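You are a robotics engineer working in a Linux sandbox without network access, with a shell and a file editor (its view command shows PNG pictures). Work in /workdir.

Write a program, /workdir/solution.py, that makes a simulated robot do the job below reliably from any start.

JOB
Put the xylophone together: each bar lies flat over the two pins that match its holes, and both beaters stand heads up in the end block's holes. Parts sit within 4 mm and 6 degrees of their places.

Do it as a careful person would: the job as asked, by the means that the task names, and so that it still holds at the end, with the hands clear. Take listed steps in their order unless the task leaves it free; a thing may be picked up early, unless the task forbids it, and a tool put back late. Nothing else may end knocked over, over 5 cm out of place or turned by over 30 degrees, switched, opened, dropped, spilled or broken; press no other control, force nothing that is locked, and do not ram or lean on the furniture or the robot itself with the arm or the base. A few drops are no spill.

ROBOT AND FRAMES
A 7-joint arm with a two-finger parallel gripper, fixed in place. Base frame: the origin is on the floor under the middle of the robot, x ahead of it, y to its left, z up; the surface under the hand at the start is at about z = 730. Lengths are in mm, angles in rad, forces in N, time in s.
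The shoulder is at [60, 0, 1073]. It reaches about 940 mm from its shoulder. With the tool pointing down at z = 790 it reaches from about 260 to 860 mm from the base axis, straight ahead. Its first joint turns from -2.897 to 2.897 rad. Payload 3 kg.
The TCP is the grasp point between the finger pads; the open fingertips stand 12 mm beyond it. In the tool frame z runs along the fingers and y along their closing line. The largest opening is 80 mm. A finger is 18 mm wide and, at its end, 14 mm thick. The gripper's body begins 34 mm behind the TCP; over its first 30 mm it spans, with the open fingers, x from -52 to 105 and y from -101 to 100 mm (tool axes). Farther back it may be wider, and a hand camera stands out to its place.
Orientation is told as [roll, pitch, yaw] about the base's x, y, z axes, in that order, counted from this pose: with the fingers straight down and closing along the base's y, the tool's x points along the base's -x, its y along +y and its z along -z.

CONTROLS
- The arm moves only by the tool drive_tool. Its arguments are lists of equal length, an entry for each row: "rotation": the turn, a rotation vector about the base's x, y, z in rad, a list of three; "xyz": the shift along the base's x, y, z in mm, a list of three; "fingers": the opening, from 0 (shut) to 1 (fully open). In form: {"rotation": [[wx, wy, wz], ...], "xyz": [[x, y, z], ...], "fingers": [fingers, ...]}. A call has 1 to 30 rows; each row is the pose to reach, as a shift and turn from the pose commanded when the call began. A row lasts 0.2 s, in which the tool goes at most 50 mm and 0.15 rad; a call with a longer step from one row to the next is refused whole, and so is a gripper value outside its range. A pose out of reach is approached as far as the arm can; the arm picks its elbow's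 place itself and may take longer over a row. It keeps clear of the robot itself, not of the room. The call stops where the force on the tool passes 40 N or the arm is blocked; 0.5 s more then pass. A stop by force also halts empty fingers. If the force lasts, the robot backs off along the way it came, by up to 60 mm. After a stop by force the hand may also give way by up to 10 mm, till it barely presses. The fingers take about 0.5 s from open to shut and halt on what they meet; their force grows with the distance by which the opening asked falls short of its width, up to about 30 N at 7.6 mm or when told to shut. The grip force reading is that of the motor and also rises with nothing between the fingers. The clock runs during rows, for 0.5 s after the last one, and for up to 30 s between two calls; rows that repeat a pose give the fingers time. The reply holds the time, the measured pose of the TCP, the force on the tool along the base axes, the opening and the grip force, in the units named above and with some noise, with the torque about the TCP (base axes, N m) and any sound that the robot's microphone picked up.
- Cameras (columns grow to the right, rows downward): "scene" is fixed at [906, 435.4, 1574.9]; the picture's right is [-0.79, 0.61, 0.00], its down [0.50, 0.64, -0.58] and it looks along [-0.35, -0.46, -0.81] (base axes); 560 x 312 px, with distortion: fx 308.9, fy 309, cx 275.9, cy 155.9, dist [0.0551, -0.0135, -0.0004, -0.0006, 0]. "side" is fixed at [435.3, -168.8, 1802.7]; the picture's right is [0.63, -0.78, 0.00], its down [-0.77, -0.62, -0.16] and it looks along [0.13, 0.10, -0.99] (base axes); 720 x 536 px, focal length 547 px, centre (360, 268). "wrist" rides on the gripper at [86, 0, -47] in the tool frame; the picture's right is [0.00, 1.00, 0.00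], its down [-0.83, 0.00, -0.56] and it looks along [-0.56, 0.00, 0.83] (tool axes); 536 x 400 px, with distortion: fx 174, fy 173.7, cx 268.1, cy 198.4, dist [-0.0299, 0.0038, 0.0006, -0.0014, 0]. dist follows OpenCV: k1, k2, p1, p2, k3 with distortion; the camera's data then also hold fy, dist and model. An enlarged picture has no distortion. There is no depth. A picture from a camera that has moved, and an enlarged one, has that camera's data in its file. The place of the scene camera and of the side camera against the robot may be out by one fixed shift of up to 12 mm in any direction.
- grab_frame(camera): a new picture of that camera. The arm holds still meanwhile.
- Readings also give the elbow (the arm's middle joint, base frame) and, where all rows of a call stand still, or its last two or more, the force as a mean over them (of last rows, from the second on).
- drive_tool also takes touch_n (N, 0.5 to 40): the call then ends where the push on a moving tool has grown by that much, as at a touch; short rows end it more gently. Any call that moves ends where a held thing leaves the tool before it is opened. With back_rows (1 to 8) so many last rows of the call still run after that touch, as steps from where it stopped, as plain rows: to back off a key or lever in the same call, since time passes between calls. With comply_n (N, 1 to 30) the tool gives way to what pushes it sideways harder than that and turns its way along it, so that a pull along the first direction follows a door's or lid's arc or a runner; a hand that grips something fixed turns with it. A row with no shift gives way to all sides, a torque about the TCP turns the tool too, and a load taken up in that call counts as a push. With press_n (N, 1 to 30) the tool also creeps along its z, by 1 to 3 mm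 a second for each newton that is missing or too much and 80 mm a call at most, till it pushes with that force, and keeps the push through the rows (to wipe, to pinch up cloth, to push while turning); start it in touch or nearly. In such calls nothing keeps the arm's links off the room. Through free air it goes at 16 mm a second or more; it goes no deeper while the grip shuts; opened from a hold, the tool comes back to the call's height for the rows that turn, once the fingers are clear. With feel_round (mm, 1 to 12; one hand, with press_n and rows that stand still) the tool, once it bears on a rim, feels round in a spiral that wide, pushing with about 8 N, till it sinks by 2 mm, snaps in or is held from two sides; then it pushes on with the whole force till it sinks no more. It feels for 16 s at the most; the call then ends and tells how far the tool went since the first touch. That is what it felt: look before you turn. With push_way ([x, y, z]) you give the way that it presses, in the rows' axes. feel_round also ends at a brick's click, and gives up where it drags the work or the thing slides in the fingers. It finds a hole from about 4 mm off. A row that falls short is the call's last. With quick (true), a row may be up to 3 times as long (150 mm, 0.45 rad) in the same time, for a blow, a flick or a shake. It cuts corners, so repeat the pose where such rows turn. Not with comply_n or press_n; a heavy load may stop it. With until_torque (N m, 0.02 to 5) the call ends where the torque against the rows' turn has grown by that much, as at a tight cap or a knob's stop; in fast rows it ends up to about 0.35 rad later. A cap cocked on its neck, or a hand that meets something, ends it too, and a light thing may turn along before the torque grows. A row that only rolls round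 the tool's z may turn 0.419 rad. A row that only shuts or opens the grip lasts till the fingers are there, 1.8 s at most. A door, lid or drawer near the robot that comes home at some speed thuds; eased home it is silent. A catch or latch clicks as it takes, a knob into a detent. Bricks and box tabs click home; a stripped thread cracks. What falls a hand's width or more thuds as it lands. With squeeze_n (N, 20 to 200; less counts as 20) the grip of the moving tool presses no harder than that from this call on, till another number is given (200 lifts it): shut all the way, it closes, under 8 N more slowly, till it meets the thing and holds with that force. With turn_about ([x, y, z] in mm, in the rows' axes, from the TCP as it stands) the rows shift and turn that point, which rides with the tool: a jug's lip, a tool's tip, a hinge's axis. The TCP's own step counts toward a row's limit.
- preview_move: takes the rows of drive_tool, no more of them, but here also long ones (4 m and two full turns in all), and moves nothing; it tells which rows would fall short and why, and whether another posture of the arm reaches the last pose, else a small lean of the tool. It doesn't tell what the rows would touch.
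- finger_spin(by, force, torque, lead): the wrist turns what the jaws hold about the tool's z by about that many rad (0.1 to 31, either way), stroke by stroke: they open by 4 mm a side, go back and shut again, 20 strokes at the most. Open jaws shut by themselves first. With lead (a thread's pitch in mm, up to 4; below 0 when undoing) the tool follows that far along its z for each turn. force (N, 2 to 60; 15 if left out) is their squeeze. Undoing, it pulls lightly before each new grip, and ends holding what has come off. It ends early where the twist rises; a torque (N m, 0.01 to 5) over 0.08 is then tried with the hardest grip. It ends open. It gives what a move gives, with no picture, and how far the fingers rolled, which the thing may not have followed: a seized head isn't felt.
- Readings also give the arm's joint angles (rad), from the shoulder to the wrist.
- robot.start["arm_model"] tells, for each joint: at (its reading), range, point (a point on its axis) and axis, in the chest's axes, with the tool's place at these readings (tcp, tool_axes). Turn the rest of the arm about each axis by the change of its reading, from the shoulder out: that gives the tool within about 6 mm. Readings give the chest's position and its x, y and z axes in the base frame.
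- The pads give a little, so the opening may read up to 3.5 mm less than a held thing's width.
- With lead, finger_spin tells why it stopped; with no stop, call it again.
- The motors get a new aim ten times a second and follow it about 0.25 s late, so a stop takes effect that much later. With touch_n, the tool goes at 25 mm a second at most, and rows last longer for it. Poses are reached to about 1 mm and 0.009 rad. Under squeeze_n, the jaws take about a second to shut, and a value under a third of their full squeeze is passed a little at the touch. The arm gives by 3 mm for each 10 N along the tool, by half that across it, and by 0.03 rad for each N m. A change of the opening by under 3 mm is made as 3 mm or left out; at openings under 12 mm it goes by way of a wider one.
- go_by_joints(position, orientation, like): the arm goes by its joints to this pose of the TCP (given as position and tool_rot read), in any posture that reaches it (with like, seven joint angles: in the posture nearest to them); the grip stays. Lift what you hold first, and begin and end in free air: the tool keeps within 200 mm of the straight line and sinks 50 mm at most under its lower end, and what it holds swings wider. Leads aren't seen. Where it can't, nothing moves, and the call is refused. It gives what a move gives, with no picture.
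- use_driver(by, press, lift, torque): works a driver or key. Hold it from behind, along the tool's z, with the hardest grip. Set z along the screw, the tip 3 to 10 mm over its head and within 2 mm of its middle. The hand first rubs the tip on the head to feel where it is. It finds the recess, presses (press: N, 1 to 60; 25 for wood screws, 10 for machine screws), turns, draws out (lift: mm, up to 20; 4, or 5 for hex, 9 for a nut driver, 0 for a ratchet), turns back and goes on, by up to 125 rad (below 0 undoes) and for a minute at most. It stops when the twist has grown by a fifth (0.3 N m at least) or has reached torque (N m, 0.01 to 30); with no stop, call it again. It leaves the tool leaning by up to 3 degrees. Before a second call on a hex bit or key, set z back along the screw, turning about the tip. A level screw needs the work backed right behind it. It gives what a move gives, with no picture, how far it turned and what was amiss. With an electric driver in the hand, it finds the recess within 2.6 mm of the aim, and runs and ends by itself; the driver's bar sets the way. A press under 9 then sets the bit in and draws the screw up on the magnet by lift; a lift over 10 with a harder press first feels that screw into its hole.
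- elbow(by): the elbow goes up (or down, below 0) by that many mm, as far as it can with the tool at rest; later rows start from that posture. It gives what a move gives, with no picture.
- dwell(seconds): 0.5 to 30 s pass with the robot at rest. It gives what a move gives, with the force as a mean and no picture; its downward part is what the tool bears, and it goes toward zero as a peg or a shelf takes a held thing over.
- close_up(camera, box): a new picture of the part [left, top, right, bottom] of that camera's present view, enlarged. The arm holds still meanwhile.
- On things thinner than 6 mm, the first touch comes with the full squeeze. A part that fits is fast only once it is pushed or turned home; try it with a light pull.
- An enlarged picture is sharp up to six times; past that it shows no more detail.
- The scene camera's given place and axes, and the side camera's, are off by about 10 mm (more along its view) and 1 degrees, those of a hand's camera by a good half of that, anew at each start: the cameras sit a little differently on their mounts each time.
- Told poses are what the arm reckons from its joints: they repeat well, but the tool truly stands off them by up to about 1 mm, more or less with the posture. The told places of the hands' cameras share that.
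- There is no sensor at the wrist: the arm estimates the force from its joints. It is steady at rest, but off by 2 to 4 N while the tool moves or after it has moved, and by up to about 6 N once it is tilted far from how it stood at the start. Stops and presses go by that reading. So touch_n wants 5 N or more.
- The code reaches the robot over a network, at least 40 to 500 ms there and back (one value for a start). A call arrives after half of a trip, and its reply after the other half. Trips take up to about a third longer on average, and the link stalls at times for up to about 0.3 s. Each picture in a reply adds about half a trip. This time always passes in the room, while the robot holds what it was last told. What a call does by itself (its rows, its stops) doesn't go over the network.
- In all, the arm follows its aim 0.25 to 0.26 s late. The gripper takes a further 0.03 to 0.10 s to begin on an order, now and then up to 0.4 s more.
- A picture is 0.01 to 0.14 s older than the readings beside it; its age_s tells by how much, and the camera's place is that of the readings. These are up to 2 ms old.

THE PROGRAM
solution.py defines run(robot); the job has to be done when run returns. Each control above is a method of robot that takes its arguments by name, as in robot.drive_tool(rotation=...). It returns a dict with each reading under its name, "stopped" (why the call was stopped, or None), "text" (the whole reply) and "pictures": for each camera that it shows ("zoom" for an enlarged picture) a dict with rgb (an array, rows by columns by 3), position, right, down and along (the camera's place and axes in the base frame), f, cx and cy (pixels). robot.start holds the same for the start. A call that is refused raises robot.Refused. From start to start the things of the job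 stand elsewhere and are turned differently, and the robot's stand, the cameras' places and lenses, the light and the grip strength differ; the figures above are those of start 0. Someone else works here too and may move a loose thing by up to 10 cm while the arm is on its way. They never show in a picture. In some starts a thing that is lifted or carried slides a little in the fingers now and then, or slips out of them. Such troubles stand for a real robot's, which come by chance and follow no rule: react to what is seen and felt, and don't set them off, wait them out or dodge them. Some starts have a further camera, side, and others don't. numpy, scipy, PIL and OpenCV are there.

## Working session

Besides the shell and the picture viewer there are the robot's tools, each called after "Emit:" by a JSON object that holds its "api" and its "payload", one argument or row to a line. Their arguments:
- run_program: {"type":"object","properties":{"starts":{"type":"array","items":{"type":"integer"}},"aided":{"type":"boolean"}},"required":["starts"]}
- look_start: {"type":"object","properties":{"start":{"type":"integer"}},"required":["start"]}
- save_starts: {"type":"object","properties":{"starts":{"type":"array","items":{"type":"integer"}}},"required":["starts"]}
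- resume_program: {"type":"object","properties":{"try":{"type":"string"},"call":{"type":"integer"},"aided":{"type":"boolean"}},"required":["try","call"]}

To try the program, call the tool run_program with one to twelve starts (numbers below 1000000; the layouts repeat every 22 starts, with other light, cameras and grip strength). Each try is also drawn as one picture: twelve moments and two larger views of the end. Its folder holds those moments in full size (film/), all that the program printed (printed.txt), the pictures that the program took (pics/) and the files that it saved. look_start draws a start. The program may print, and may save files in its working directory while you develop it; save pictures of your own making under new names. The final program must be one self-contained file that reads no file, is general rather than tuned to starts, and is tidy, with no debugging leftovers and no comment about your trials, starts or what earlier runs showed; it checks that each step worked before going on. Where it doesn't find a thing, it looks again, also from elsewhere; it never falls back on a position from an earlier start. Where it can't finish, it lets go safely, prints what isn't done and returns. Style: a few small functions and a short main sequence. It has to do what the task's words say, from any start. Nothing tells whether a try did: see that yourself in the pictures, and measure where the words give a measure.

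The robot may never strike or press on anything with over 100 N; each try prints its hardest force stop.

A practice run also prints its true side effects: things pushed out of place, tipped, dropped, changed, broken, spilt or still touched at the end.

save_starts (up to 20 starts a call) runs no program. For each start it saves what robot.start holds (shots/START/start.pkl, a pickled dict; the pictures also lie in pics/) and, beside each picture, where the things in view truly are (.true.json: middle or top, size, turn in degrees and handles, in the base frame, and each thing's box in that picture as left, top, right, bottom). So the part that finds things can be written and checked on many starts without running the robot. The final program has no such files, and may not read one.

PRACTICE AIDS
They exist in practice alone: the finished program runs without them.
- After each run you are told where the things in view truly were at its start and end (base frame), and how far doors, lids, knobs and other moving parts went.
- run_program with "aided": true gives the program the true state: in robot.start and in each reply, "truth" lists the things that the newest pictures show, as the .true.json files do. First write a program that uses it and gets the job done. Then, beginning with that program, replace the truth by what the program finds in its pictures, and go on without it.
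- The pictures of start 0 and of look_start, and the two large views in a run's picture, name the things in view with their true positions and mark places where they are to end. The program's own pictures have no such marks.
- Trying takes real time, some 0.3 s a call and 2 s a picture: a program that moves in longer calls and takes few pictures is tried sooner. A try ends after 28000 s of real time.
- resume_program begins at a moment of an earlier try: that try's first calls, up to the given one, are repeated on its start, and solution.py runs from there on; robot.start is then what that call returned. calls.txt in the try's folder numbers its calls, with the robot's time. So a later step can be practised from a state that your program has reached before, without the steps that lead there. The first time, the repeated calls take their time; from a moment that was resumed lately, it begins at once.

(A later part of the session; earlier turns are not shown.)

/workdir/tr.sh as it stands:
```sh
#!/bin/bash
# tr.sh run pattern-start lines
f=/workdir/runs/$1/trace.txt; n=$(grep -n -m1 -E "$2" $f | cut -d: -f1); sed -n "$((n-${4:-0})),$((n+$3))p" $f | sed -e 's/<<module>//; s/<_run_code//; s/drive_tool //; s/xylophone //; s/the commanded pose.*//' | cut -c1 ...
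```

```bash
cd /workdir; f() { ./tr.sh "$@" | sed 's/q \[[^]]*\]//' | grep -v -E "TRUE.*(shirt|board|drawer)" ; }; echo "--- 12 yellow"; f 021_start12 'yellow bar: it does not line' 0 16 135 | grep -v "_drop"; echo "--- 12 red"; f 021_start12 'red bar: it does not line' 0 16 135 | grep -v _drop; echo "--- 13"; f 021_start13 'beater: it is not seen in' 12 16 150 | grep -v "^see_ "; echo; f 021_start13 'beater: it does not line' 0 12 150;  echo "--- 4"; f 021_start4 'beater: it does not go into' 0 12 150
```

```text
--- 12 yellow
       TRUE yellow bar [676.0, 83.0, 823.0] -180.0 0
    see_in_hand yellow bar 0.99 [676.4 83.4 823.4 0.2 0.0 -0.0] moved [0.0 0.0 -0.0 0.0 0.0 -0.0] hand -0.1 -0.2 8.4 180.0 0.0 -0.0
    see_frame frame 0.64 [677.4 19.7 740.9 0.1 0.0 0.0] moved [0.6 0.1 0.0 -0.0 0.0 0.0] 
265 look find_frame_again<line_up<seat_bar 161
       TRUE yellow bar [668.0, 23.0, 955.0] -180.0 0
    see_frame frame 0.92 [676.9 19.5 740.9 -0.0 0.0 0.0] moved [0.2 -0.1 0.0 -0.1 0.0 0.0] 
267 look line_up<seat_bar<fit_part 161
       TRUE yellow bar [677.0, 83.0, 821.0] -180.0 0
    see_in_hand yellow bar 0.99 [676.8 82.8 821.1 0.2 0.0 -0.0] moved [0.0 0.0 -1.4 -0.0 -0.0 -0.0] hand -0.1 -0.2 9.8 180.0 0.0 -0.0
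    see_frame frame 0.62 [677.3 19.1 740.9 0.1 0.0 0.0] moved [0.4 -0.3 0.0 0.1 0.0 0.0] 
269 look find_frame_again<line_up<seat_bar 161
       TRUE yellow bar [667.0, 24.0, 951.0] 180.0 0
    see_frame frame 0.91 [677.4 19.5 740.9 0.0 0.0 0.0] moved [0.5 -0.0 0.0 0.0 0.0 0.0] 
!! yellow bar: it does not line up
--- 12 red
326 look line_up<seat_bar<fit_part 161
       TRUE red bar [676.0, 157.0, 822.0] -180.0 180
    see_in_hand red bar 1.00 [676.8 157.3 822.6 0.0 -0.1 -0.1] moved [-0.0 0.0 -0.0 0.0 -0.0 0.0] hand 0.0 -0.2 12.3 180.0 -6.9 0.0
    see_frame frame 0.63 [677.6 19.5 740.9 -0.0 0.0 0.0] moved [0.6 -0.0 0.0 -0.1 0.0 0.0] 
328 look find_frame_again<line_up<seat_bar 161
       TRUE red bar [668.0, 23.0, 951.0] -180.0 173
    see_frame frame 0.89 [676.8 19.4 740.9 0.0 0.0 0.0] moved [-0.2 -0.1 0.0 -0.1 0.0 0.0] 
330 look line_up<seat_bar<fit_part 161
       TRUE red bar [677.0, 157.0, 823.0] 180.0 180
    see_in_hand red bar 1.00 [677.3 157.0 823.0 -0.1 0.0 -0.0] moved [-0.0 -0.0 0.0 0.0 0.0 -0.0] hand 0.0 -0.2 12.3 180.0 -6.9 0.0
    see_frame frame 0.64 [677.4 19.8 740.9 -0.0 0.0 0.0] moved [0.6 0.4 0.0 -0.0 0.0 0.0] 
332 look find_frame_again<line_up<seat_bar 161
    see_frame frame 0.90 [677.1 19.5 740.9 -0.0 0.0 0.0] moved [0.3 0.1 0.0 -0.0 0.0 0.0] 
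!! red bar: it does not line up
--- 13
       TRUE beater [705.0, -188.0, 830.0] -112.0 1
       TRUE beater [773.0, -317.0, 808.0] -13.0 81
    see_in_hand beater 0.64 [771.9 -318.1 816.3 -66.6 1.4 0.0] moved [0.8 0.7 0.3 -0.8 -1.4 -0.0] hand -13.6 0.7 1.3 -0.8 -1.4 -0.0
202 _drop_drive<move<travel 20 t 450.1 [732.5, -286.8, 910.0] [-0.3, -0.1, 1.9] w 6.6   
203 _drop_drive<move<travel 20 t 455.0 [678.5, -237.6, 910.5] [2.2, -1.9, 0.9] w 6.6   
204 _drop_drive<move<travel 14 t 458.6 [645.9, -206.9, 909.9] [0.8, -1.9, 2.4] w 6.6   
205 look line_up<stand_beater<fit_part 812
       TRUE beater [652.0, -198.0, 896.0] 62.0 6
206 look line_up<stand_beater<fit_part 161
    see_in_hand beater 0.40 [646.7 -206.9 896.6 60.9 88.8 0.1] moved [0.3 0.1 -0.5 0.0 1.2 -0.0] hand -13.3 0.8 0.8 -0.8 -0.3 -0.0
    see_in_hand beater 0.40 [646.7 -206.9 896.6 61.1 88.8 0.1] moved [0.4 0.1 -3.4 -0.0 1.2 0.0] hand -13.3 0.8 0.9 -0.8 -0.3 -0.0
    see_in_hand beater 0.40 [646.7 -206.9 896.6 60.8 88.8 0.1] moved [0.3 0.1 -2.8 0.0 -1.7 0.0] hand -13.3 0.8 0.8 -0.8 -0.2 0.0
    see_in_hand beater 0.40 [646.7 -206.9 896.6 60.9 88.8 0.1] moved [-3.8 0.0 2.4 0.0 1.2 -0.0] hand -13.3 0.8 0.8 -0.8 -0.3 -0.0
    see_in_hand beater 0.40 [646.7 -206.9 896.6 60.9 88.8 0.1] moved [0.3 0.1 -0.5 0.0 1.2 -0.0] hand -13.3 0.8 0.8 -0.8 -0.3 -0.0
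    see_in_hand beater 0.50 [645.0 -206.9 919.3 -125.4 75.8 0.1] moved [-0.9 -1.5 -3.5 0.0 3.0 -0.0] hand 9.4 -0.8 -0.7 -0.8 -15.6 -0.2
    see_in_hand beater 0.35 [648.2 -202.7 907.0 -122.8 79.7 -0.4] moved [-1.1 -1.2 -3.2 0.5 4.0 -0.0] hand -2.8 -0.5 4.9 -0.3 -11.7 -0.1
!! beater: it is not seen in the hand
207 _drop_drive<grip<recover 3 t 463.6 [645.9, -206.9, 910.0] [0.8, -1.9, 2.4] w 6.6   
208 _drop_drive<recover<fit_part 4 t 465.2 [645.9, -207.1, 944.2] [-1.7, -2.7, 1.6] w 6.6   
209 look stand_beater<fit_part<assemble 161
       TRUE beater [652.0, -197.0, 931.0] 62.0 6
    see_in_hand beater 0.49 [647.4 -205.4 930.8 -46.9 89.4 -0.5] moved [0.3 -0.2 1.4 0.3 -0.2 0.0] hand -13.3 0.5 2.6 -0.5 -1.7 -0.0
    see_in_hand beater 0.49 [647.4 -205.3 930.8 -54.5 89.4 -0.6] moved [0.3 -0.2 -1.6 0.3 -0.3 0.0] hand -13.3 0.5 2.7 -0.5 -1.8 -0.0
    see_in_hand beater 0.81 [651.0 -199.0 931.3 -114.3 83.7 -1.2] moved [0.5 -0.9 4.9 0.9 -3.4 0.0] hand -12.7 -0.2 9.9 0.1 -7.7 0.0
    see_in_hand beater 0.44 [645.5 -207.0 923.9 -119.6 75.3 -1.4] moved [0.8 -0.8 -1.0 1.1 -0.4 0.0] hand -20.3 -0.0 0.4 0.3 -16.2 0.1
    see_in_hand beater 0.49 [647.3 -205.5 930.8 -32.0 89.5 -0.5] moved [0.3 -0.2 -1.1 0.3 -3.0 0.0] hand -13.3 0.5 2.5 -0.5 -1.5 0.0
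    see_in_hand beater 0.47 [647.5 -205.2 930.8 -59.3 89.4 -0.6] moved [-3.8 -0.3 0.6 0.3 2.5 -0.0] hand -13.3 0.5 2.8 -0.5 -1.8 -0.0
    see_in_hand beater 0.82 [650.9 -199.0 931.3 -114.2 83.7 -1.2] moved [-3.8 -1.0 3.8 0.9 -0.6 0.0] hand -12.7 -0.2 9.8 0.1 -7.7 0.0
210 _drop_drive<move<travel 5 t 470.2 [642.9, -212.8, 910.5] [-0.3, -4.2, 3.9] w 6.6   

237 _drop_drive<move<travel 20 t 543.8 [647.6, -139.4, 995.4] [-1.5, -1.4, -0.6] w 6.6   
238 _drop_drive<move<travel 17 t 548.1 [642.5, -213.3, 910.1] [0.0, -3.4, 2.4] w 6.6   
239 look line_up<stand_beater<fit_part 824
       TRUE beater [648.0, -206.0, 896.0] 61.0 0
240 look line_up<stand_beater<fit_part 161
    see_in_hand beater 0.81 [646.8 -207.0 896.2 74.0 89.5 0.2] moved [-0.0 -0.0 -0.4 0.0 0.4 -0.0] hand -12.8 -0.1 9.3 0.1 -7.2 0.0
    look hole 0.00 [676.5 -31.3 740.9 -0.1 0.0 0.0] moved [0.4 0.0 0.0 -0.0 0.0 0.0] 
241 _drop_drive<move<travel 20 t 553.9 [650.4, -110.8, 991.4] [0.5, -1.7, 1.8] w 6.6   
242 _drop_drive<move<travel 16 t 558.0 [656.2, -31.7, 965.3] [-0.8, 1.4, 2.0] w 6.6   
243 look find_frame_again<line_up<stand_beater 161
       TRUE beater [670.0, -31.0, 955.0] -142.0 82
    see_frame frame 0.92 [676.0 -31.2 740.9 -0.1 0.0 0.0] moved [-0.1 0.1 0.0 0.1 0.0 0.0] 
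!! beater: it does not line up
--- 4
    see_in_hand beater 0.78 [643.1 -262.3 896.4 -124.1 88.9 -0.0] moved [0.3 -0.2 0.9 0.0 -1.0 0.0] hand -6.3 -0.2 9.4 0.0 -3.3 0.0
    look hole 1.00 [676.8 -80.8 741.4 -0.1 0.0 0.0] moved [0.1 0.1 0.0 0.0 0.0 0.0] 
357 _drop_drive<move<travel 4 t 764.4 [643.8, -261.6, 874.9] [-1.7, -1.2, 2.2] w 6.7   
358 look line_up<stand_beater<fit_part 828
       TRUE beater [650.0, -252.0, 868.0] 132.0 2
359 look line_up<stand_beater<fit_part 161
    see_in_hand beater 0.77 [648.7 -254.2 868.1 -63.9 89.7 -0.3] moved [0.0 0.0 -0.1 0.0 -0.0 0.0] hand -6.3 -0.2 9.3 0.0 -3.3 0.0
    look hole 1.00 [676.9 -80.7 741.4 -0.1 0.0 0.0] moved [0.0 0.0 0.0 0.0 0.0 0.0] 
360 _drop_drive<move<stand_beater 6 t 766.7 [644.0, -244.9, 875.6] [-1.4, -1.3, -1.3] w 6.7   
361 _drop_drive<move<sink_beater 3 t 768.0 [643.6, -245.3, 869.2] [-1.9, 0.6, 2.6] w 6.7   
362 _drop_drive<feel_to<sink_beater 20 t 770.0 [643.8, -245.3, 866.3] [-2.6, -1.2, 3.2] w 6.7  stopped in row 7
363 _drop_drive<feel_round<sink_beater 2 t 782.9 [640.2, -243.7, 861.1] [-0.6, -0.9, 0.2] w 6.7  stopped in row
!! beater: it does not go into the hole
```

```bash
cd /workdir; ls; cat mk.sh mkexp.sh; wc -l src/*; cat src/a_head.py src/b_models.py
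```

```text
bak
cal.pkl
devlib.py
devtail.py
dv.py
exp
geo.py
lastlook.py
m.png
m2.png
m_scene0.png
m_scene1.png
m_wrist0.png
m_wrist1.png
mk.sh
mkexp.sh
mont.py
pics
rp.py
runs
shots
show.py
solution.py
src
start0
t1.py
t10.py
t11.py
t12.py
t13.py
t14.py
t15.py
t16.py
t17.py
t18.py
t2.py
t3.py
t4.py
t5.py
t6.py
t7.py
t8.py
t9.py
tr.sh
vlog.py
#!/bin/bash
cd /workdir; cat src/*.py > solution.py; [ "$1" = final ] || cat devtail.py >> solution.py; python -c "import ast;ast.parse(open('solution.py').read())"; wc -l solution.py
#!/bin/bash
cd /workdir; cat src/*.py devtail.py exp/common.py exp/$1.py > solution.py; python -c "import ast;ast.parse(open('solution.py').read())"
   86 src/a_head.py
  231 src/b_models.py
  231 src/c_vision.py
  138 src/d_arm.py
  541 src/e_job.py
 1227 total
"""Puts the xylophone together.

Every part is found by fitting its outline to pictures of the hand camera, whose mount is
first calibrated on the xylophone's frame. Lengths are in mm, poses are 4x4 matrices.
"""
from contextlib import suppress
from copy import copy
from functools import lru_cache
from itertools import product

import cv2
import numpy as np
from numpy.linalg import inv, norm
from scipy.ndimage import gaussian_filter1d, maximum_filter1d
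from scipy.optimize import least_squares
from scipy.spatial.transform import Rotation

X, Y, Z = np.eye(3)
TABLE = 730.0
SHOULDER = np.array([60.0, 0.0, 1073.0])
FINGERTIP = 12.0                    # how far the fingers stand beyond the TCP
FINGERS_DOWN = np.diag([-1.0, 1.0, -1.0])
UPRIGHT = np.c_[Z, -Y, X]


class Trouble(Exception):
    """A step did not work."""


class Impasse(Trouble):
    """A step cannot be begun as things stand."""


# ---------------------------------------------------------------- geometry

def turn(vector):
    return Rotation.from_rotvec(vector).as_matrix()


def turn_between(a, b):
    """The rotation vector, in the base frame, that takes pose a's axes to pose b's."""
    return Rotation.from_matrix(b[:3, :3] @ a[:3, :3].T).as_rotvec()


def pose(place=(0, 0, 0), axes=np.eye(3)):
    matrix = np.eye(4)
    matrix[:3, :3], matrix[:3, 3] = axes, place
    return matrix


def step(six):
    """A small motion from a shift in mm and a turn in hundredths of a radian."""
    return pose(six[:3], turn(six[3:] / 100))


def about(point, motion):
    """The same motion, with its turn made about the point."""
    return pose(point) @ motion @ pose(-point)


def apply(matrix, points):
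    return np.asarray(points, float) @ matrix[:3, :3].T + matrix[:3, 3]


def raised(matrix, by):
    return pose(by * Z) @ matrix


def levelled(where):
    """The nearest pose that has x level and one of the other axes upright."""
    roll = np.pi / 2 * round(np.arctan2(where[2, 1], where[2, 2]) / (np.pi / 2))
    return pose(where[:3, 3], turn(heading(where[:3, 0]) * Z) @ turn(roll * X))


def unit(vectors):
    return vectors / np.maximum(norm(vectors, axis=-1, keepdims=True), 1e-9)


def heading(vector):
    return np.arctan2(vector[1], vector[0])


def wrap(angle):
    return (angle + np.pi) % (2 * np.pi) - np.pi


# ---------------------------------------------------------------- the parts' shapes
# An outline has a row for each sample: its place, the edge's direction, the way out of
# the shape, and what the inside looks like.

PLAIN, DARK, OWN = 0, 1, 2


def samples(places, along, out, inside):
    count = len(places)
    return np.c_[places, np.broadcast_to(along, (count, 3)),
                 np.broadcast_to(out, (count, 3)), np.full(count, inside)]


def line(a, b, out, inside, every=3.0):
    count = max(int(norm(b - a) / every), 2)
    places = a + np.outer((np.arange(count) + 0.5) / count, b - a)
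    return samples(places, unit(b - a), out, inside)


def ring(centre, axis, radius, inside, count=16):
    first = unit(np.cross(axis, X if abs(axis[0]) < 0.9 else Y))
    angle = np.arange(count)[:, None] * 2 * np.pi / count
    out = np.cos(angle) * first + np.sin(angle) * np.cross(axis, first)
    return samples(centre + radius * out, np.cross(axis, out), out, inside)


def rod(a, b, radius, eye, every=3.0):
    """The two flanks of a round rod as the eye sees them."""
    axis = unit(b - a)
    sight = (eye - a) - (eye - a) @ axis * axis
    sine = min(radius / max(norm(sight), 1e-6), 1.0)
    flanks = [sine * unit(sight) + side * np.sqrt(1 - sine ** 2) * np.cross(axis, unit(sight))
              for side in (-1, 1)]
    return np.vstack([line(a + radius * out, b + radius * out, out, PLAIN, every)
                      for out in flanks])


class Box:
    def __init__(self, size, where):
        self.half, self.where = np.asarray(size, float) / 2, where

    def at(self, matrix):
        return Box(2 * self.half, matrix @ self.where)

    def outline(self, eye, inside):
        """Samples of the edges that part a face in view from one that is turned away."""
        eye, axes, rows = apply(inv(self.where), eye), np.eye(3), []
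        for a, b, c in ((0, 1, 2), (1, 2, 0), (2, 0, 1)):
            for sb, sc in ((1, 1), (1, -1), (-1, 1), (-1, -1)):
                if (sb * eye[b] > self.half[b]) != (sc * eye[c] > self.half[c]):
                    out = sb * axes[b] + sc * axes[c]
                    ends = [apply(self.where, (out + s * axes[a]) * self.half) for s in (-1, 1)]
                    rows.append(line(*ends, self.where[:3, :3] @ unit(out), inside))
        return np.vstack(rows) if rows else np.zeros((0, 10))

    def hides(self, eye, points, margin=0.5):
        back = inv(self.where)
        eye, half = apply(back, eye), self.half + margin
        sight = apply(back, points) - eye + 1e-9
        low, high = (-half - eye) / sight, (half - eye) / sight
        enters, leaves = np.minimum(low, high).max(-1), np.maximum(low, high).min(-1)
        return (enters < leaves) & (enters < 1) & (leaves > 0)

    def distance(self, points):
        return norm(np.maximum(abs(apply(inv(self.where), points)) - self.half, 0), axis=-1)


def surface_points(boxes, every=20):
    points = []
    for box in boxes:
        ticks = [np.linspace(-h, h, int(2 * h / every) + 2) for h in box.half]
        points.append(apply(box.where, np.stack(np.meshgrid(*ticks), -1).reshape(-1, 3)))
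    return np.vstack(points)


def darkness(rgb):
    return -2.5 * np.log(rgb[..., 0] + 10)


def share(hits, among, least):
    """The share of hits among some samples, of which there should be at least so many."""
    return hits[among].sum() / max(among.sum(), least)


# A model tells its boxes, its outline, the tone that sets it off, and the score from which a fit
# is `sure`; for the search, the height of its face, the grain in mm, the turns to try and the ways
# it `rests`. `where` is its pose as last seen. A part also has its `seat` on the frame, the `slack`
# allowed there, and its freedom when loose, gripped and seated: how far each way to move (shifts
# along x, y, z, then turns about them) is left to the pictures. Seated, it `leans` about its `pivot`.

class Frame:
    """Origin under its middle, y from the beaters' block to the wide end, z up."""
    name, where = "frame", None
    FELT, PIN_TOP, BLOCK_TOP, HOLE_DEPTH = 40.2, 64.0, 37.7, 28.0
    SLOTS = -121.4 + 37.0 * np.arange(8)            # the pairs of pins along y
    SPANS = 60.2 + 4.44 * np.arange(8)              # from pin to pin in each pair
    HOLES = np.array([[28.0, -157.0, BLOCK_TOP], [-28.0, -157.0, BLOCK_TOP]])
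    HOLE_RADIUS, PIN_RADIUS, FELT_WIDTH = 4.55, 2.4, 11.6
    ENDS = (104.8, 33.6, BLOCK_TOP, -157.0), (134.5, 17.2, BLOCK_TOP, 165.3)
    face, grain, turns = 39.0, 3.0, np.radians(np.arange(0, 360, 2))
    sure = 0.66
    tone = staticmethod(darkness)

    def __init__(self):
        self.ends = [Box(end[:3], pose([0, end[3], end[2] / 2])) for end in self.ENDS]
        slope = (self.SPANS[1] - self.SPANS[0]) / 2 / (self.SLOTS[1] - self.SLOTS[0])
        middle = self.SPANS.mean() / 2, self.SLOTS.mean()
        rails = [pose([s * middle[0], middle[1], 0], turn(-s * slope * Z)) for s in (-1, 1)]
        self.felts = [Box((self.FELT_WIDTH, 292, 2), raised(r, self.FELT - 1)) for r in rails]
        self.wood = self.ends + [Box((14, 296, 38), raised(r, 19)) for r in rails]
        self.pins = [np.array([s * span / 2, y, self.FELT])
                     for y, span in zip(self.SLOTS, self.SPANS) for s in (-1, 1)]
        height = self.PIN_TOP - self.FELT
        self.boxes = self.wood + [Box((5, 5, height), pose(pin + height / 2 * Z)) for pin in self.pins]
        self.fitted = set()                         # the parts that are on it

    def outline(self, eye):
        ends = np.vstack([box.outline(eye, DARK) for box in self.ends])
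        felts = np.vstack([box.outline(eye, DARK) for box in self.felts])
        rows = [ends[ends[:, 2] > 12], felts[abs(felts[:, 4]) > 0.9][::2]]
        rows += [ring(hole, Z, self.HOLE_RADIUS, DARK, 24) for hole in self.HOLES]
        rows += [rod(pin + 5 * Z, pin + 19 * Z, self.PIN_RADIUS, eye, 4)
                 for pin in self.pins if norm((eye - pin)[:2]) > 0.4 * (eye - pin)[2]]
        rows = np.vstack(rows)
        hidden = [box.hides(eye, rows[:, :3], -0.7) for box in self.wood]
        hidden += [box.at(part.seat).hides(eye, rows[:, :3], 1.2)
                   for part in self.fitted for box in part.boxes]
        return rows[~np.any(hidden, axis=0)]

    def score(self, hits, rows, colours):
        return hits.mean()


class Hole:
    """One of the end block's holes, in the frame's axes."""
    name, sure = "hole", 0.6
    tone, score = staticmethod(darkness), Frame.score

    def __init__(self, centre):
        self.centre = centre

    def outline(self, eye):
        return ring(self.centre, Z, Frame.HOLE_RADIUS, DARK, 90)


class Bar:
    """Origin in its middle, x along it, z through its holes."""
    where = None
    WIDTH, THICK, HOLE_RADIUS = 25.0, 12.7, 3.6
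    face, grain, turns = THICK / 2, 1.5, np.radians(np.arange(0, 180, 3))
    rests = [pose(), pose(axes=turn(np.pi / 2 * X))]
    sure, sure_seated, slack = 0.68, 0.68, 4.5
    loose, gripped, seated = [20, 20, 20, 10, 20, 20], [20, 1, 20, 0, 20, 0.3], [20, 20, 0, 0, 0, 20]
    pivot, leans = np.zeros(3), [np.zeros(3)]

    def __init__(self, colour, length, hue, hue_range, saturation):
        self.name, self.length, self.span = colour + " bar", length, 0.555 * length
        self.hue, self.hue_range, self.saturation = hue, hue_range, saturation
        self.boxes = [Box((length, self.WIDTH, self.THICK), pose())]
        pins = np.argmin(abs(Frame.SPANS - self.span))
        self.seat = pose([0, Frame.SLOTS[pins], Frame.FELT + self.THICK / 2])

    def tone(self, rgb):
        hue, saturation, _ = cv2.split(cv2.cvtColor(np.float32(rgb / 255), cv2.COLOR_RGB2HSV))
        off = ((hue - self.hue + 180) % 360 - 180) / self.hue_range
        return np.exp(-off ** 2 / 2) * np.clip((saturation - self.saturation) / 0.2, 0, 1)

    def outline(self, eye):
        top = np.sign(eye[2]) * self.THICK / 2 * Z
        holes = [ring(top + s * self.span / 2 * X, Z, self.HOLE_RADIUS, DARK)
                 for s in (-1, 1) if abs(eye[2]) > 0.3 * norm(eye)]
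        return np.vstack([self.boxes[0].outline(eye, OWN)] + holes)

    def score(self, hits, rows, colours):
        """The outline has to fit, the ends and holes in particular, and the colour too."""
        return min(hits.mean(), 0.3 + share(hits, abs(rows[:, 3]) < 0.9, 12),
                   4 * self.tone(colours[None, rows[:, 9] == OWN]).mean())


class Beater:
    """Origin in its middle, x from the handle's end to the head."""
    name, where, seat = "beater", None, None
    LENGTH, WIDTH, HEAD = 159.2, 7.9, 11.0
    LEANING = 3.3                                   # the most that its middle may stand off the hole's
    TIP, BALL = -LENGTH / 2 * X, (LENGTH / 2 - HEAD) * X
    face, grain, turns = 0.0, 1.5, np.radians(np.arange(0, 360, 2))
    rests = [pose()]
    sure, sure_seated, slack = 0.52, 0.36, 8.0
    loose, gripped, seated = [20, 20, 20, 0, 20, 20], [20, 1, 6, 0, 4, 0.1], [0.3, 0, 0, 0, 20, 20]
    pivot, leans = TIP + 11 * X, list(product([0], (0, -0.04, 0.04), (0, -0.04, 0.04)))
    boxes = [Box((LENGTH, WIDTH, WIDTH), pose()), Box([2 * HEAD] * 3, pose(BALL))]

    @staticmethod
    def tone(rgb):
        return 2.5 * np.log(rgb.min(-1) + 20)

    def outline(self, eye):
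        sight, sine = unit(eye - self.BALL), min(self.HEAD / norm(eye - self.BALL), 1)
        ball = ring(self.BALL + sine * self.HEAD * sight, sight,
                    self.HEAD * np.sqrt(1 - sine ** 2), OWN, 48)
        shaft = rod(self.TIP + 2 * X, self.BALL - self.HEAD * X, self.WIDTH / 2, eye)
        shaft = shaft[unit(eye - shaft[:, :3]) @ sight < np.sqrt(1 - sine ** 2)]
        end = ring(self.TIP, X, self.WIDTH / 2 - 0.4, PLAIN)
        end = end[end[:, 6:9] @ unit(eye * [0, 1, 1]) * np.sign(eye[0] - self.TIP[0]) > 0.5]
        end[:, 6:9] = -X
        return np.vstack([ball, shaft, end])

    def score(self, hits, rows, colours):
        """Both the shaft and the head have to fit."""
        return min(share(hits, rows[:, 9] == kind, 24) for kind in (PLAIN, OWN))


# colour, length, hue, its range, the least saturation
BARS = [("pink", 109, 328, 13, 0.15), ("purple", 117, 274, 15, 0.25), ("blue", 125, 226, 13, 0.25),
        ("teal", 133, 182, 15, 0.2), ("green", 141, 122, 22, 0.15), ("yellow", 149, 44, 6, 0.45),
        ("orange", 157, 19, 5, 0.5), ("red", 165, 358, 7, 0.35)]


def corners(thing):
    return apply(thing.where, surface_points(thing.boxes, 400))


def hand_boxes(opening):
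    """The ridge of the gripper's body, and its fingers, in the tool frame."""
    boxes = [Box((18, 204, 70), pose([0, 0, -69]))]
    for side in (-1, 1):
        boxes.append(Box((18, 14, 19), pose([0, side * (opening / 2 + 7), FINGERTIP - 9.5])))
        boxes.append(Box((21, 21, 28), pose([0, side * (opening / 2 + 18.5), -21])))
    return boxes
```

```bash
cd /workdir; cat src/c_vision.py src/d_arm.py
```

```text
# ---------------------------------------------------------------- seeing

ANY_WAY, FLAT, SHIFTED = [20] * 6, [20, 20, 0, 0, 0, 20], [20, 20, 0, 0, 0, 0]


def camera_pose(picture):
    axes = np.array([picture["right"], picture["down"], picture["along"]], float).T
    return pose(picture["position"], Rotation.from_matrix(axes).as_matrix())


class View:
    """An undistorted picture, its camera's pose, and the boxes that may block the sight."""

    def __init__(self, picture, camera, hand=None, screens=()):
        self.rgb = cv2.GaussianBlur(np.float32(picture["rgb"]), (0, 0), 0.7)
        self.f, self.centre = picture["f"], np.array([picture["cx"], picture["cy"]])
        self.camera, self.hand, self.screens = camera, hand, list(screens)

    def behind(self, screens):
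        other = copy(self)
        other.screens = self.screens + screens
        return other

    def pixels(self, points):
        local = apply(inv(self.camera), points)
        return np.float32(local[..., :2] / np.maximum(local[..., 2:], 1e-3) * self.f + self.centre)

    def colours(self, points):
        return cv2.remap(self.rgb, self.pixels(points).clip(-1, 9999), None, cv2.INTER_LINEAR,
                         borderMode=cv2.BORDER_REPLICATE)

    def sees(self, points):
        pixels = self.pixels(points)
        seen = ((pixels > 2) & (pixels < np.array(self.rgb.shape[1::-1]) - 3)).all(-1)
        for box in self.screens:
            seen &= ~box.hides(self.camera[:3, 3], points)
        return seen


def edge_strength(model, colours, inside, blur):
    """How much each step of the colour profiles looks like the way out of the model."""
    def slope(values):
        return gaussian_filter1d(values, blur, axis=1, order=1, mode="nearest") * 2.5 * blur

    strength = norm(slope(colours), axis=-1) / (colours.mean((1, 2))[:, None] + 30)
    for kind, tone in ((DARK, darkness), (OWN, model.tone)):
        rows = inside == kind
        if rows.any():
            fall = maximum_filter1d(-slope(tone(colours[rows])), 2 * int(2 * blur) + 1, axis=1)
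            strength[rows] *= np.clip((0.25 if kind == OWN else 0) + 3 * fall, 0, 1)
    return strength


def match(view, model, where, reach):
    """Seeks each outline sample's edge up to `reach` mm to either side.

    Gives the samples in sight, the edges as planes through the camera, and which were found.
    """
    eye = view.camera[:3, 3]
    rows = model.outline(apply(inv(where), eye))
    rows = rows[view.sees(apply(where, rows[:, :3]))]
    if len(rows) == 0:
        return rows, np.zeros((0, 3)), np.zeros(0, bool)
    places = apply(where, rows[:, :3])
    along, out = rows[:, 3:6] @ where[:3, :3].T, rows[:, 6:9] @ where[:3, :3].T
    across = unit(np.cross(along, places - eye))
    across *= np.sign((across * out).sum(1))[:, None]
    pixel = np.median(norm(places - eye, axis=1)) / view.f
    offsets = np.linspace(-1, 1, 49) * (reach + 2 * pixel)
    spacing = offsets[1] - offsets[0]
    profile = places[:, None] + offsets[:, None] * across[:, None]
    colours = np.mean([view.colours(profile + s * along[:, None]) for s in (-0.5, 0, 0.5)], axis=0)
    strength = edge_strength(model, colours, rows[:, 9], max(0.6 * pixel / spacing, 1.2))
    peaks = (strength >= np.roll(strength, 1, 1)) & (strength > np.roll(strength, -1, 1))
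    merit = (peaks * np.sqrt(strength) * np.exp(-0.5 * (offsets / reach) ** 2))[:, 2:-2]
    best, index = merit.argmax(1) + 2, np.arange(len(rows))
    before, peak, after = (strength[index, best + k] for k in (-1, 0, 1))
    shift = np.clip((after - before) / (2 * (2 * peak - before - after) + 1e-9), -1, 1)
    edges = places + (offsets[best] + shift * spacing)[:, None] * across
    planes = unit(np.cross(along, edges - eye)) @ view.camera[:3, :3]
    return rows, planes, (merit.max(1) > 0) & (peak > 0.05)


def misfit(rows, planes, in_camera):
    return (apply(in_camera, rows[:, :3]) * planes).sum(1)


def fit(views, model, start, freedom, within, pivot=np.zeros(3)):
    """Moves the model onto edges up to `within` mm away; gives its pose and the agreement."""
    freedom, six = np.asarray(freedom, float), np.zeros(6)
    free = freedom > 0

    def moved():
        return start @ about(pivot, step(six))

    def errors(values):
        six[free] = values
        where = moved()
        return np.concatenate([misfit(rows[ok], planes[ok], inv(view.camera) @ where)
                               for view, (rows, planes, ok) in zip(views, matches)]
                              + [0.5 * values / freedom[free]])

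    for reach in [reach for reach in (10, 6, 4, 2.5, 1.5, 1) if reach <= within]:
        matches = [match(view, model, moved(), reach) for view in views]
        if sum(ok.sum() for _, _, ok in matches) < 25:
            return start, 0.0
        six[free] = least_squares(errors, six[free], loss="cauchy", f_scale=reach / 4, max_nfev=15).x
    return moved(), agreement(views, model, moved())


def agreement(views, model, where):
    """From 0 to 1, how well the pictures show the model at that pose."""
    hits, seen, colours = [], [], []
    for view in views:
        rows, planes, ok = match(view, model, where, 1.5)
        if len(rows):
            allowed = max(0.7, 0.6 * norm((view.camera - where)[:3, 3]) / view.f)
            hits.append(ok & (abs(misfit(rows, planes, inv(view.camera) @ where)) < allowed))
            seen.append(rows)
            colours.append(view.colours(apply(where, rows[None, :, :3] - 3 * rows[:, 6:9]))[0])
    if sum(map(len, hits)) < 50:
        return 0.0
    return float(model.score(*map(np.concatenate, (hits, seen, colours))))


def plan_maps(view, model, middle, half):
    """The picture as seen from above at one height: the model's tone, and the edges' directions."""
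    ticks = np.arange(-half, half + 1) * model.grain
    grid = np.dstack(np.meshgrid(ticks, ticks) + (np.zeros((len(ticks),) * 2),)) + middle
    rgb = view.colours(grid)
    seen = cv2.erode(np.float32(view.sees(grid)), np.ones((3, 3)))
    logs = np.log(rgb + 20)
    dx, dy = (cv2.Sobel(logs, cv2.CV_32F, *order, scale=1 / 8) for order in ((1, 0), (0, 1)))
    total = (dx * dx + dy * dy).sum(-1) + 0.004
    tone = np.float32(model.tone(rgb))
    if not isinstance(model, Bar):
        tone = np.tanh(1.5 * (tone - cv2.blur(tone, (21, 21))))
    maps = np.dstack([tone, (dx * dx - dy * dy).sum(-1) / total, (2 * dx * dy).sum(-1) / total])
    return cv2.GaussianBlur(maps * seen[..., None], (0, 0), 0.8)


def template(model, rows, yaw, half):
    """What plan_maps should show where the outline `rows` lies turned by yaw."""
    places, out = rows[:, :3] @ turn(yaw * Z).T, unit((rows[:, 6:9] @ turn(yaw * Z).T)[:, :2])
    toned = rows[:, 9] == (DARK if isinstance(model, Frame) else OWN)
    angle = 2 * np.arctan2(out[:, 1], out[:, 0])
    picture = np.zeros((2 * half + 1, 2 * half + 1, 3), np.float32)
    for channel, offset, weights in ((0, -3.5, toned / toned.sum()), (0, 4, -0.5 * toned / toned.sum()),
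                                     (1, 0, np.cos(angle) / len(rows)), (2, 0, np.sin(angle) / len(rows))):
        u, v = np.rint((places[:, :2] + offset * out) / model.grain + half).astype(int).T
        np.add.at(picture[..., channel], (v, u), weights)
    return picture


def search(view, model, middle, radius, heights, lying=np.eye(4), count=4):
    """The likeliest level poses of the model within `radius` of a place, best first."""
    rows = model.outline(apply(inv(lying), 1e4 * Z))
    rows = np.c_[apply(lying, rows[:, :3]), rows[:, 3:6], rows[:, 6:9] @ lying[:3, :3].T, rows[:, 9]]
    half, room = int((norm(rows[:, :2], axis=1).max() + 6) / model.grain) + 1, int(radius / model.grain)
    maps = [plan_maps(view, model, np.array([*middle[:2], z + model.face]), half + room) for z in heights]
    peaks = []
    for yaw in model.turns:
        pattern = template(model, rows, yaw, half)
        for z, plan in zip(heights, maps):
            scores = cv2.matchTemplate(plan, pattern, cv2.TM_CCORR)
            for _ in range(2):
                _, score, _, spot = cv2.minMaxLoc(scores)
                peaks.append((score, *(middle[:2] + (np.array(spot) - room) * model.grain), z, yaw))
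                cv2.circle(scores, spot, int(30 / model.grain), -9, -1)
    chosen = []
    for _, x, y, z, yaw in sorted(peaks, reverse=True):
        guess = pose([x, y, z], turn(yaw * Z)) @ lying
        if all(norm((guess - other)[:2, 3]) > 15 or guess[:3, 0] @ other[:3, 0] < 0.9 for other in chosen):
            chosen.append(guess)
            if len(chosen) == count:
                break
    return chosen


def best(fits):
    return max(fits, key=lambda found: found[1])


def spot(view, model, middle, radius, heights, freedom, count=3):
    """Searches the picture; gives the pose that fits best, and its agreement."""
    return best(fit([view], model, guess, freedom, 10)
                for guess in search(view, model, middle, radius, heights, count=count))


def fit_level(view, part, start, within=10):
    start = levelled(start)
    return fit([view], part, start, np.r_[20, 20, 20, 20 * abs(start[2, :3]).round()], within)


def fit_loose(view, part, start):
    """Fits a part that rests on something: level, unless a slant is plainly better."""
    level, level_score = fit_level(view, part, start, 6)
    where, score = best(fit([view], part, guess, part.loose, 10) for guess in (start, level))
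    return (level, level_score) if level_score > max(score - 0.1, part.sure) else (where, score)


def solve_mount(views, frame, sightings, mount):
    """Finds the hand camera's mount and the frame's pose from views of the frame.

    `sightings` are the frame's poses as each view alone has them.
    """
    middle = np.median([where[:3, 3] for where in sightings], axis=0)
    start = pose(middle, turn(heading(np.sum([where[:3, 0] for where in sightings], axis=0)) * Z))
    values = np.zeros(10)

    def result(values):
        return mount @ step(values[:6]), start @ step(np.r_[values[6:9], 0, 0, values[9]])

    for reach in (1.5, 2, 1.5, 1):
        matches = [match(view, frame, where, reach) for view, where in zip(views, sightings)]

        def errors(values):
            camera, where = result(values)
            return np.concatenate([misfit(rows[ok], planes[ok], inv(view.hand @ camera) @ where)
                                   for view, (rows, planes, ok) in zip(views, matches)])

        if not values.any():
            values = least_squares(errors, values, loss="soft_l1").x
        values = least_squares(errors, values, loss="cauchy", f_scale=0.5).x
        camera, where = result(values)
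        sightings = [where] * len(views)
        for view in views:
            view.camera = view.hand @ camera
    return camera, where


# ---------------------------------------------------------------- moving

def attitude(yaw, lean=(0, 0, 0)):
    """Tool axes: fingers down, turned by yaw, then leaned by a level rotation vector."""
    return turn(lean) @ turn(yaw * Z) @ FINGERS_DOWN


def wrist_turn(hand):
    """The pose as place, yaw and lean; the yaw is the one within the last joint's range."""
    sideways = np.cross(-Z, hand[:3, 2])
    lean = unit(sideways) * np.arctan2(norm(sideways), -hand[2, 2])
    yaw = heading(-turn(-lean) @ hand[:3, 0])
    middle = heading(hand[:3, 3] - SHOULDER) + np.pi / 4
    return np.r_[hand[:3, 3], middle + wrap(yaw - middle), lean]


def stretch(hand):
    """How far the arm would have to stretch, in mm, beyond what it does with ease."""
    wrist = apply(hand, -207 * Z) - SHOULDER
    along = wrist @ hand[:3, 2]
    return np.hypot(along, norm(wrist - along * hand[:3, 2]) - 88) - 711


def path(start, goal, stride):
    """Poses from start to goal, at most `stride` mm (or that many 300ths of a radian) apart."""
    a, b = wrist_turn(start), wrist_turn(goal)
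    count = int(max(norm(b[:3] - a[:3]), 300 * (abs(b[3] - a[3]) + norm(b[4:] - a[4:]))) / stride) + 1
    return [pose(q[:3], attitude(q[3], q[4:])) for q in np.linspace(a, b, count + 1)[1:]]


@lru_cache
def hand_hull(opening):
    """Points on the fingers and, with room to spare, on the body, camera and wrist."""
    bulk = [Box((72, 212, 76), pose([0, 0, -69])), Box((165, 56, 56), pose([26, 0, -59])),
            Box((110, 110, 130), pose([0, 0, -165]))]
    return np.vstack([surface_points(hand_boxes(opening)[1:], 3), surface_points(bulk, 9)])


class Arm:
    """The robot's controls in terms of absolute poses."""

    def __init__(self, robot):
        self.robot, self.state = robot, robot.start
        self.aim, self.opening = self.hand, 80.0
        self.lens = robot.start["pictures"]["wrist"]
        self.mount = inv(self.hand) @ camera_pose(self.lens)

    @property
    def hand(self):
        axes = Rotation.from_euler("xyz", self.state["tool_rot"]).as_matrix() @ FINGERS_DOWN
        return pose(self.state["position"], axes)

    @property
    def width(self):
        return self.state["gripper_width"]

    def drive(self, poses, **options):
        """Runs through the poses; gives False if the arm was stopped or fell short."""
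        for first in range(0, len(poses), 20):
            rows = poses[first:first + 20]
            try:
                self.state = self.robot.drive_tool(
                    xyz=[(row - self.aim)[:3, 3].tolist() for row in rows],
                    rotation=[turn_between(self.aim, row).tolist() for row in rows],
                    fingers=[self.opening / 80] * len(rows), **options)
            except self.robot.Refused:
                return False
            if self.state["stopped"] or "out of reach" in self.state["text"]:
                self.aim = self.hand
                return False
            # The reckoned aim is drawn toward the measured pose, so that it cannot drift.
            last = rows[-1]
            self.aim = pose(0.7 * last[:3, 3] + 0.3 * self.hand[:3, 3],
                            turn(0.3 * turn_between(last, self.hand)) @ last[:3, :3])
        return True

    def move(self, *goals, stride=30):
        poses = [self.aim]
        for goal in goals:
            poses += path(poses[-1], goal, stride)
        if not self.drive(poses[1:] + poses[-1:]):
            raise Trouble(self.state["stopped"] or "a pose is out of reach")

    def feel_to(self, goal, stride=4, force=7):
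        """Goes toward the goal till something is touched; gives the way that is left."""
        self.drive(path(self.aim, goal, stride) + [goal], touch_n=force)
        return norm((goal - self.hand)[:3, 3])

    def feel_round(self):
        """Presses down, and feels in a spiral for a hole to sink into."""
        self.drive([self.aim] * 2, press_n=9, feel_round=4, push_way=[0, 0, -1])
        self.aim = self.hand

    def back_off(self, by):
        """Draws the hand back along the fingers, as far as it will go."""
        self.drive(path(self.aim, self.aim @ pose(-by * Z), 12))

    def grip(self, opening):
        self.opening = float(min(opening, 80))
        self.drive([self.aim] * 3)

    def wait(self, seconds):
        self.state = self.robot.dwell(seconds=seconds)

    def facing(self, target, axes, distance, angle=0.35):
        """The hand's pose that has the target that far from the camera, leaned to stay in reach."""
        seen_at = self.mount[:3, 3] + distance * np.array([-np.sin(angle), 0, np.cos(angle)])
        outward = unit(np.cross(target - SHOULDER, Z))
        for lean in np.arange(0, 1.0, 0.05):
            leaned = turn(lean * outward) @ axes
            hand = pose(target - leaned @ seen_at, leaned)
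            if stretch(hand) < -10:
                break
        return hand

    def look(self, points=None):
        """A picture of the hand camera, enlarged to the points if they are given."""
        height, width = self.lens["rgb"].shape[:2]
        size = np.array([width, height])
        low, high = np.zeros(2), size
        if points is not None:
            pixels = View(self.lens, self.hand @ self.mount).pixels(points).clip(0, size)
            middle = (pixels.min(0) + pixels.max(0)) / 2
            half = size / 2 * np.clip((np.ptp(pixels, axis=0) + 24) / size, 0.2, 1).max()
            middle = middle.clip(half, size - half)
            low, high = middle - half, middle + half
        box = [int(round(edge)) for edge in (*low, *high)]
        picture = self.robot.close_up(camera="wrist", box=box)["pictures"]["zoom"]
        hand = self.hand
        own = [box.at(hand) for box in hand_boxes(self.width)]
        return View(picture, hand @ self.mount, hand, own)

    def look_from_room(self, camera):
        height, width = self.robot.start["pictures"][camera]["rgb"].shape[:2]
        picture = self.robot.close_up(camera=camera, box=[0, 0, width, height])["pictures"]["zoom"]
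        return View(picture, camera_pose(picture))
```

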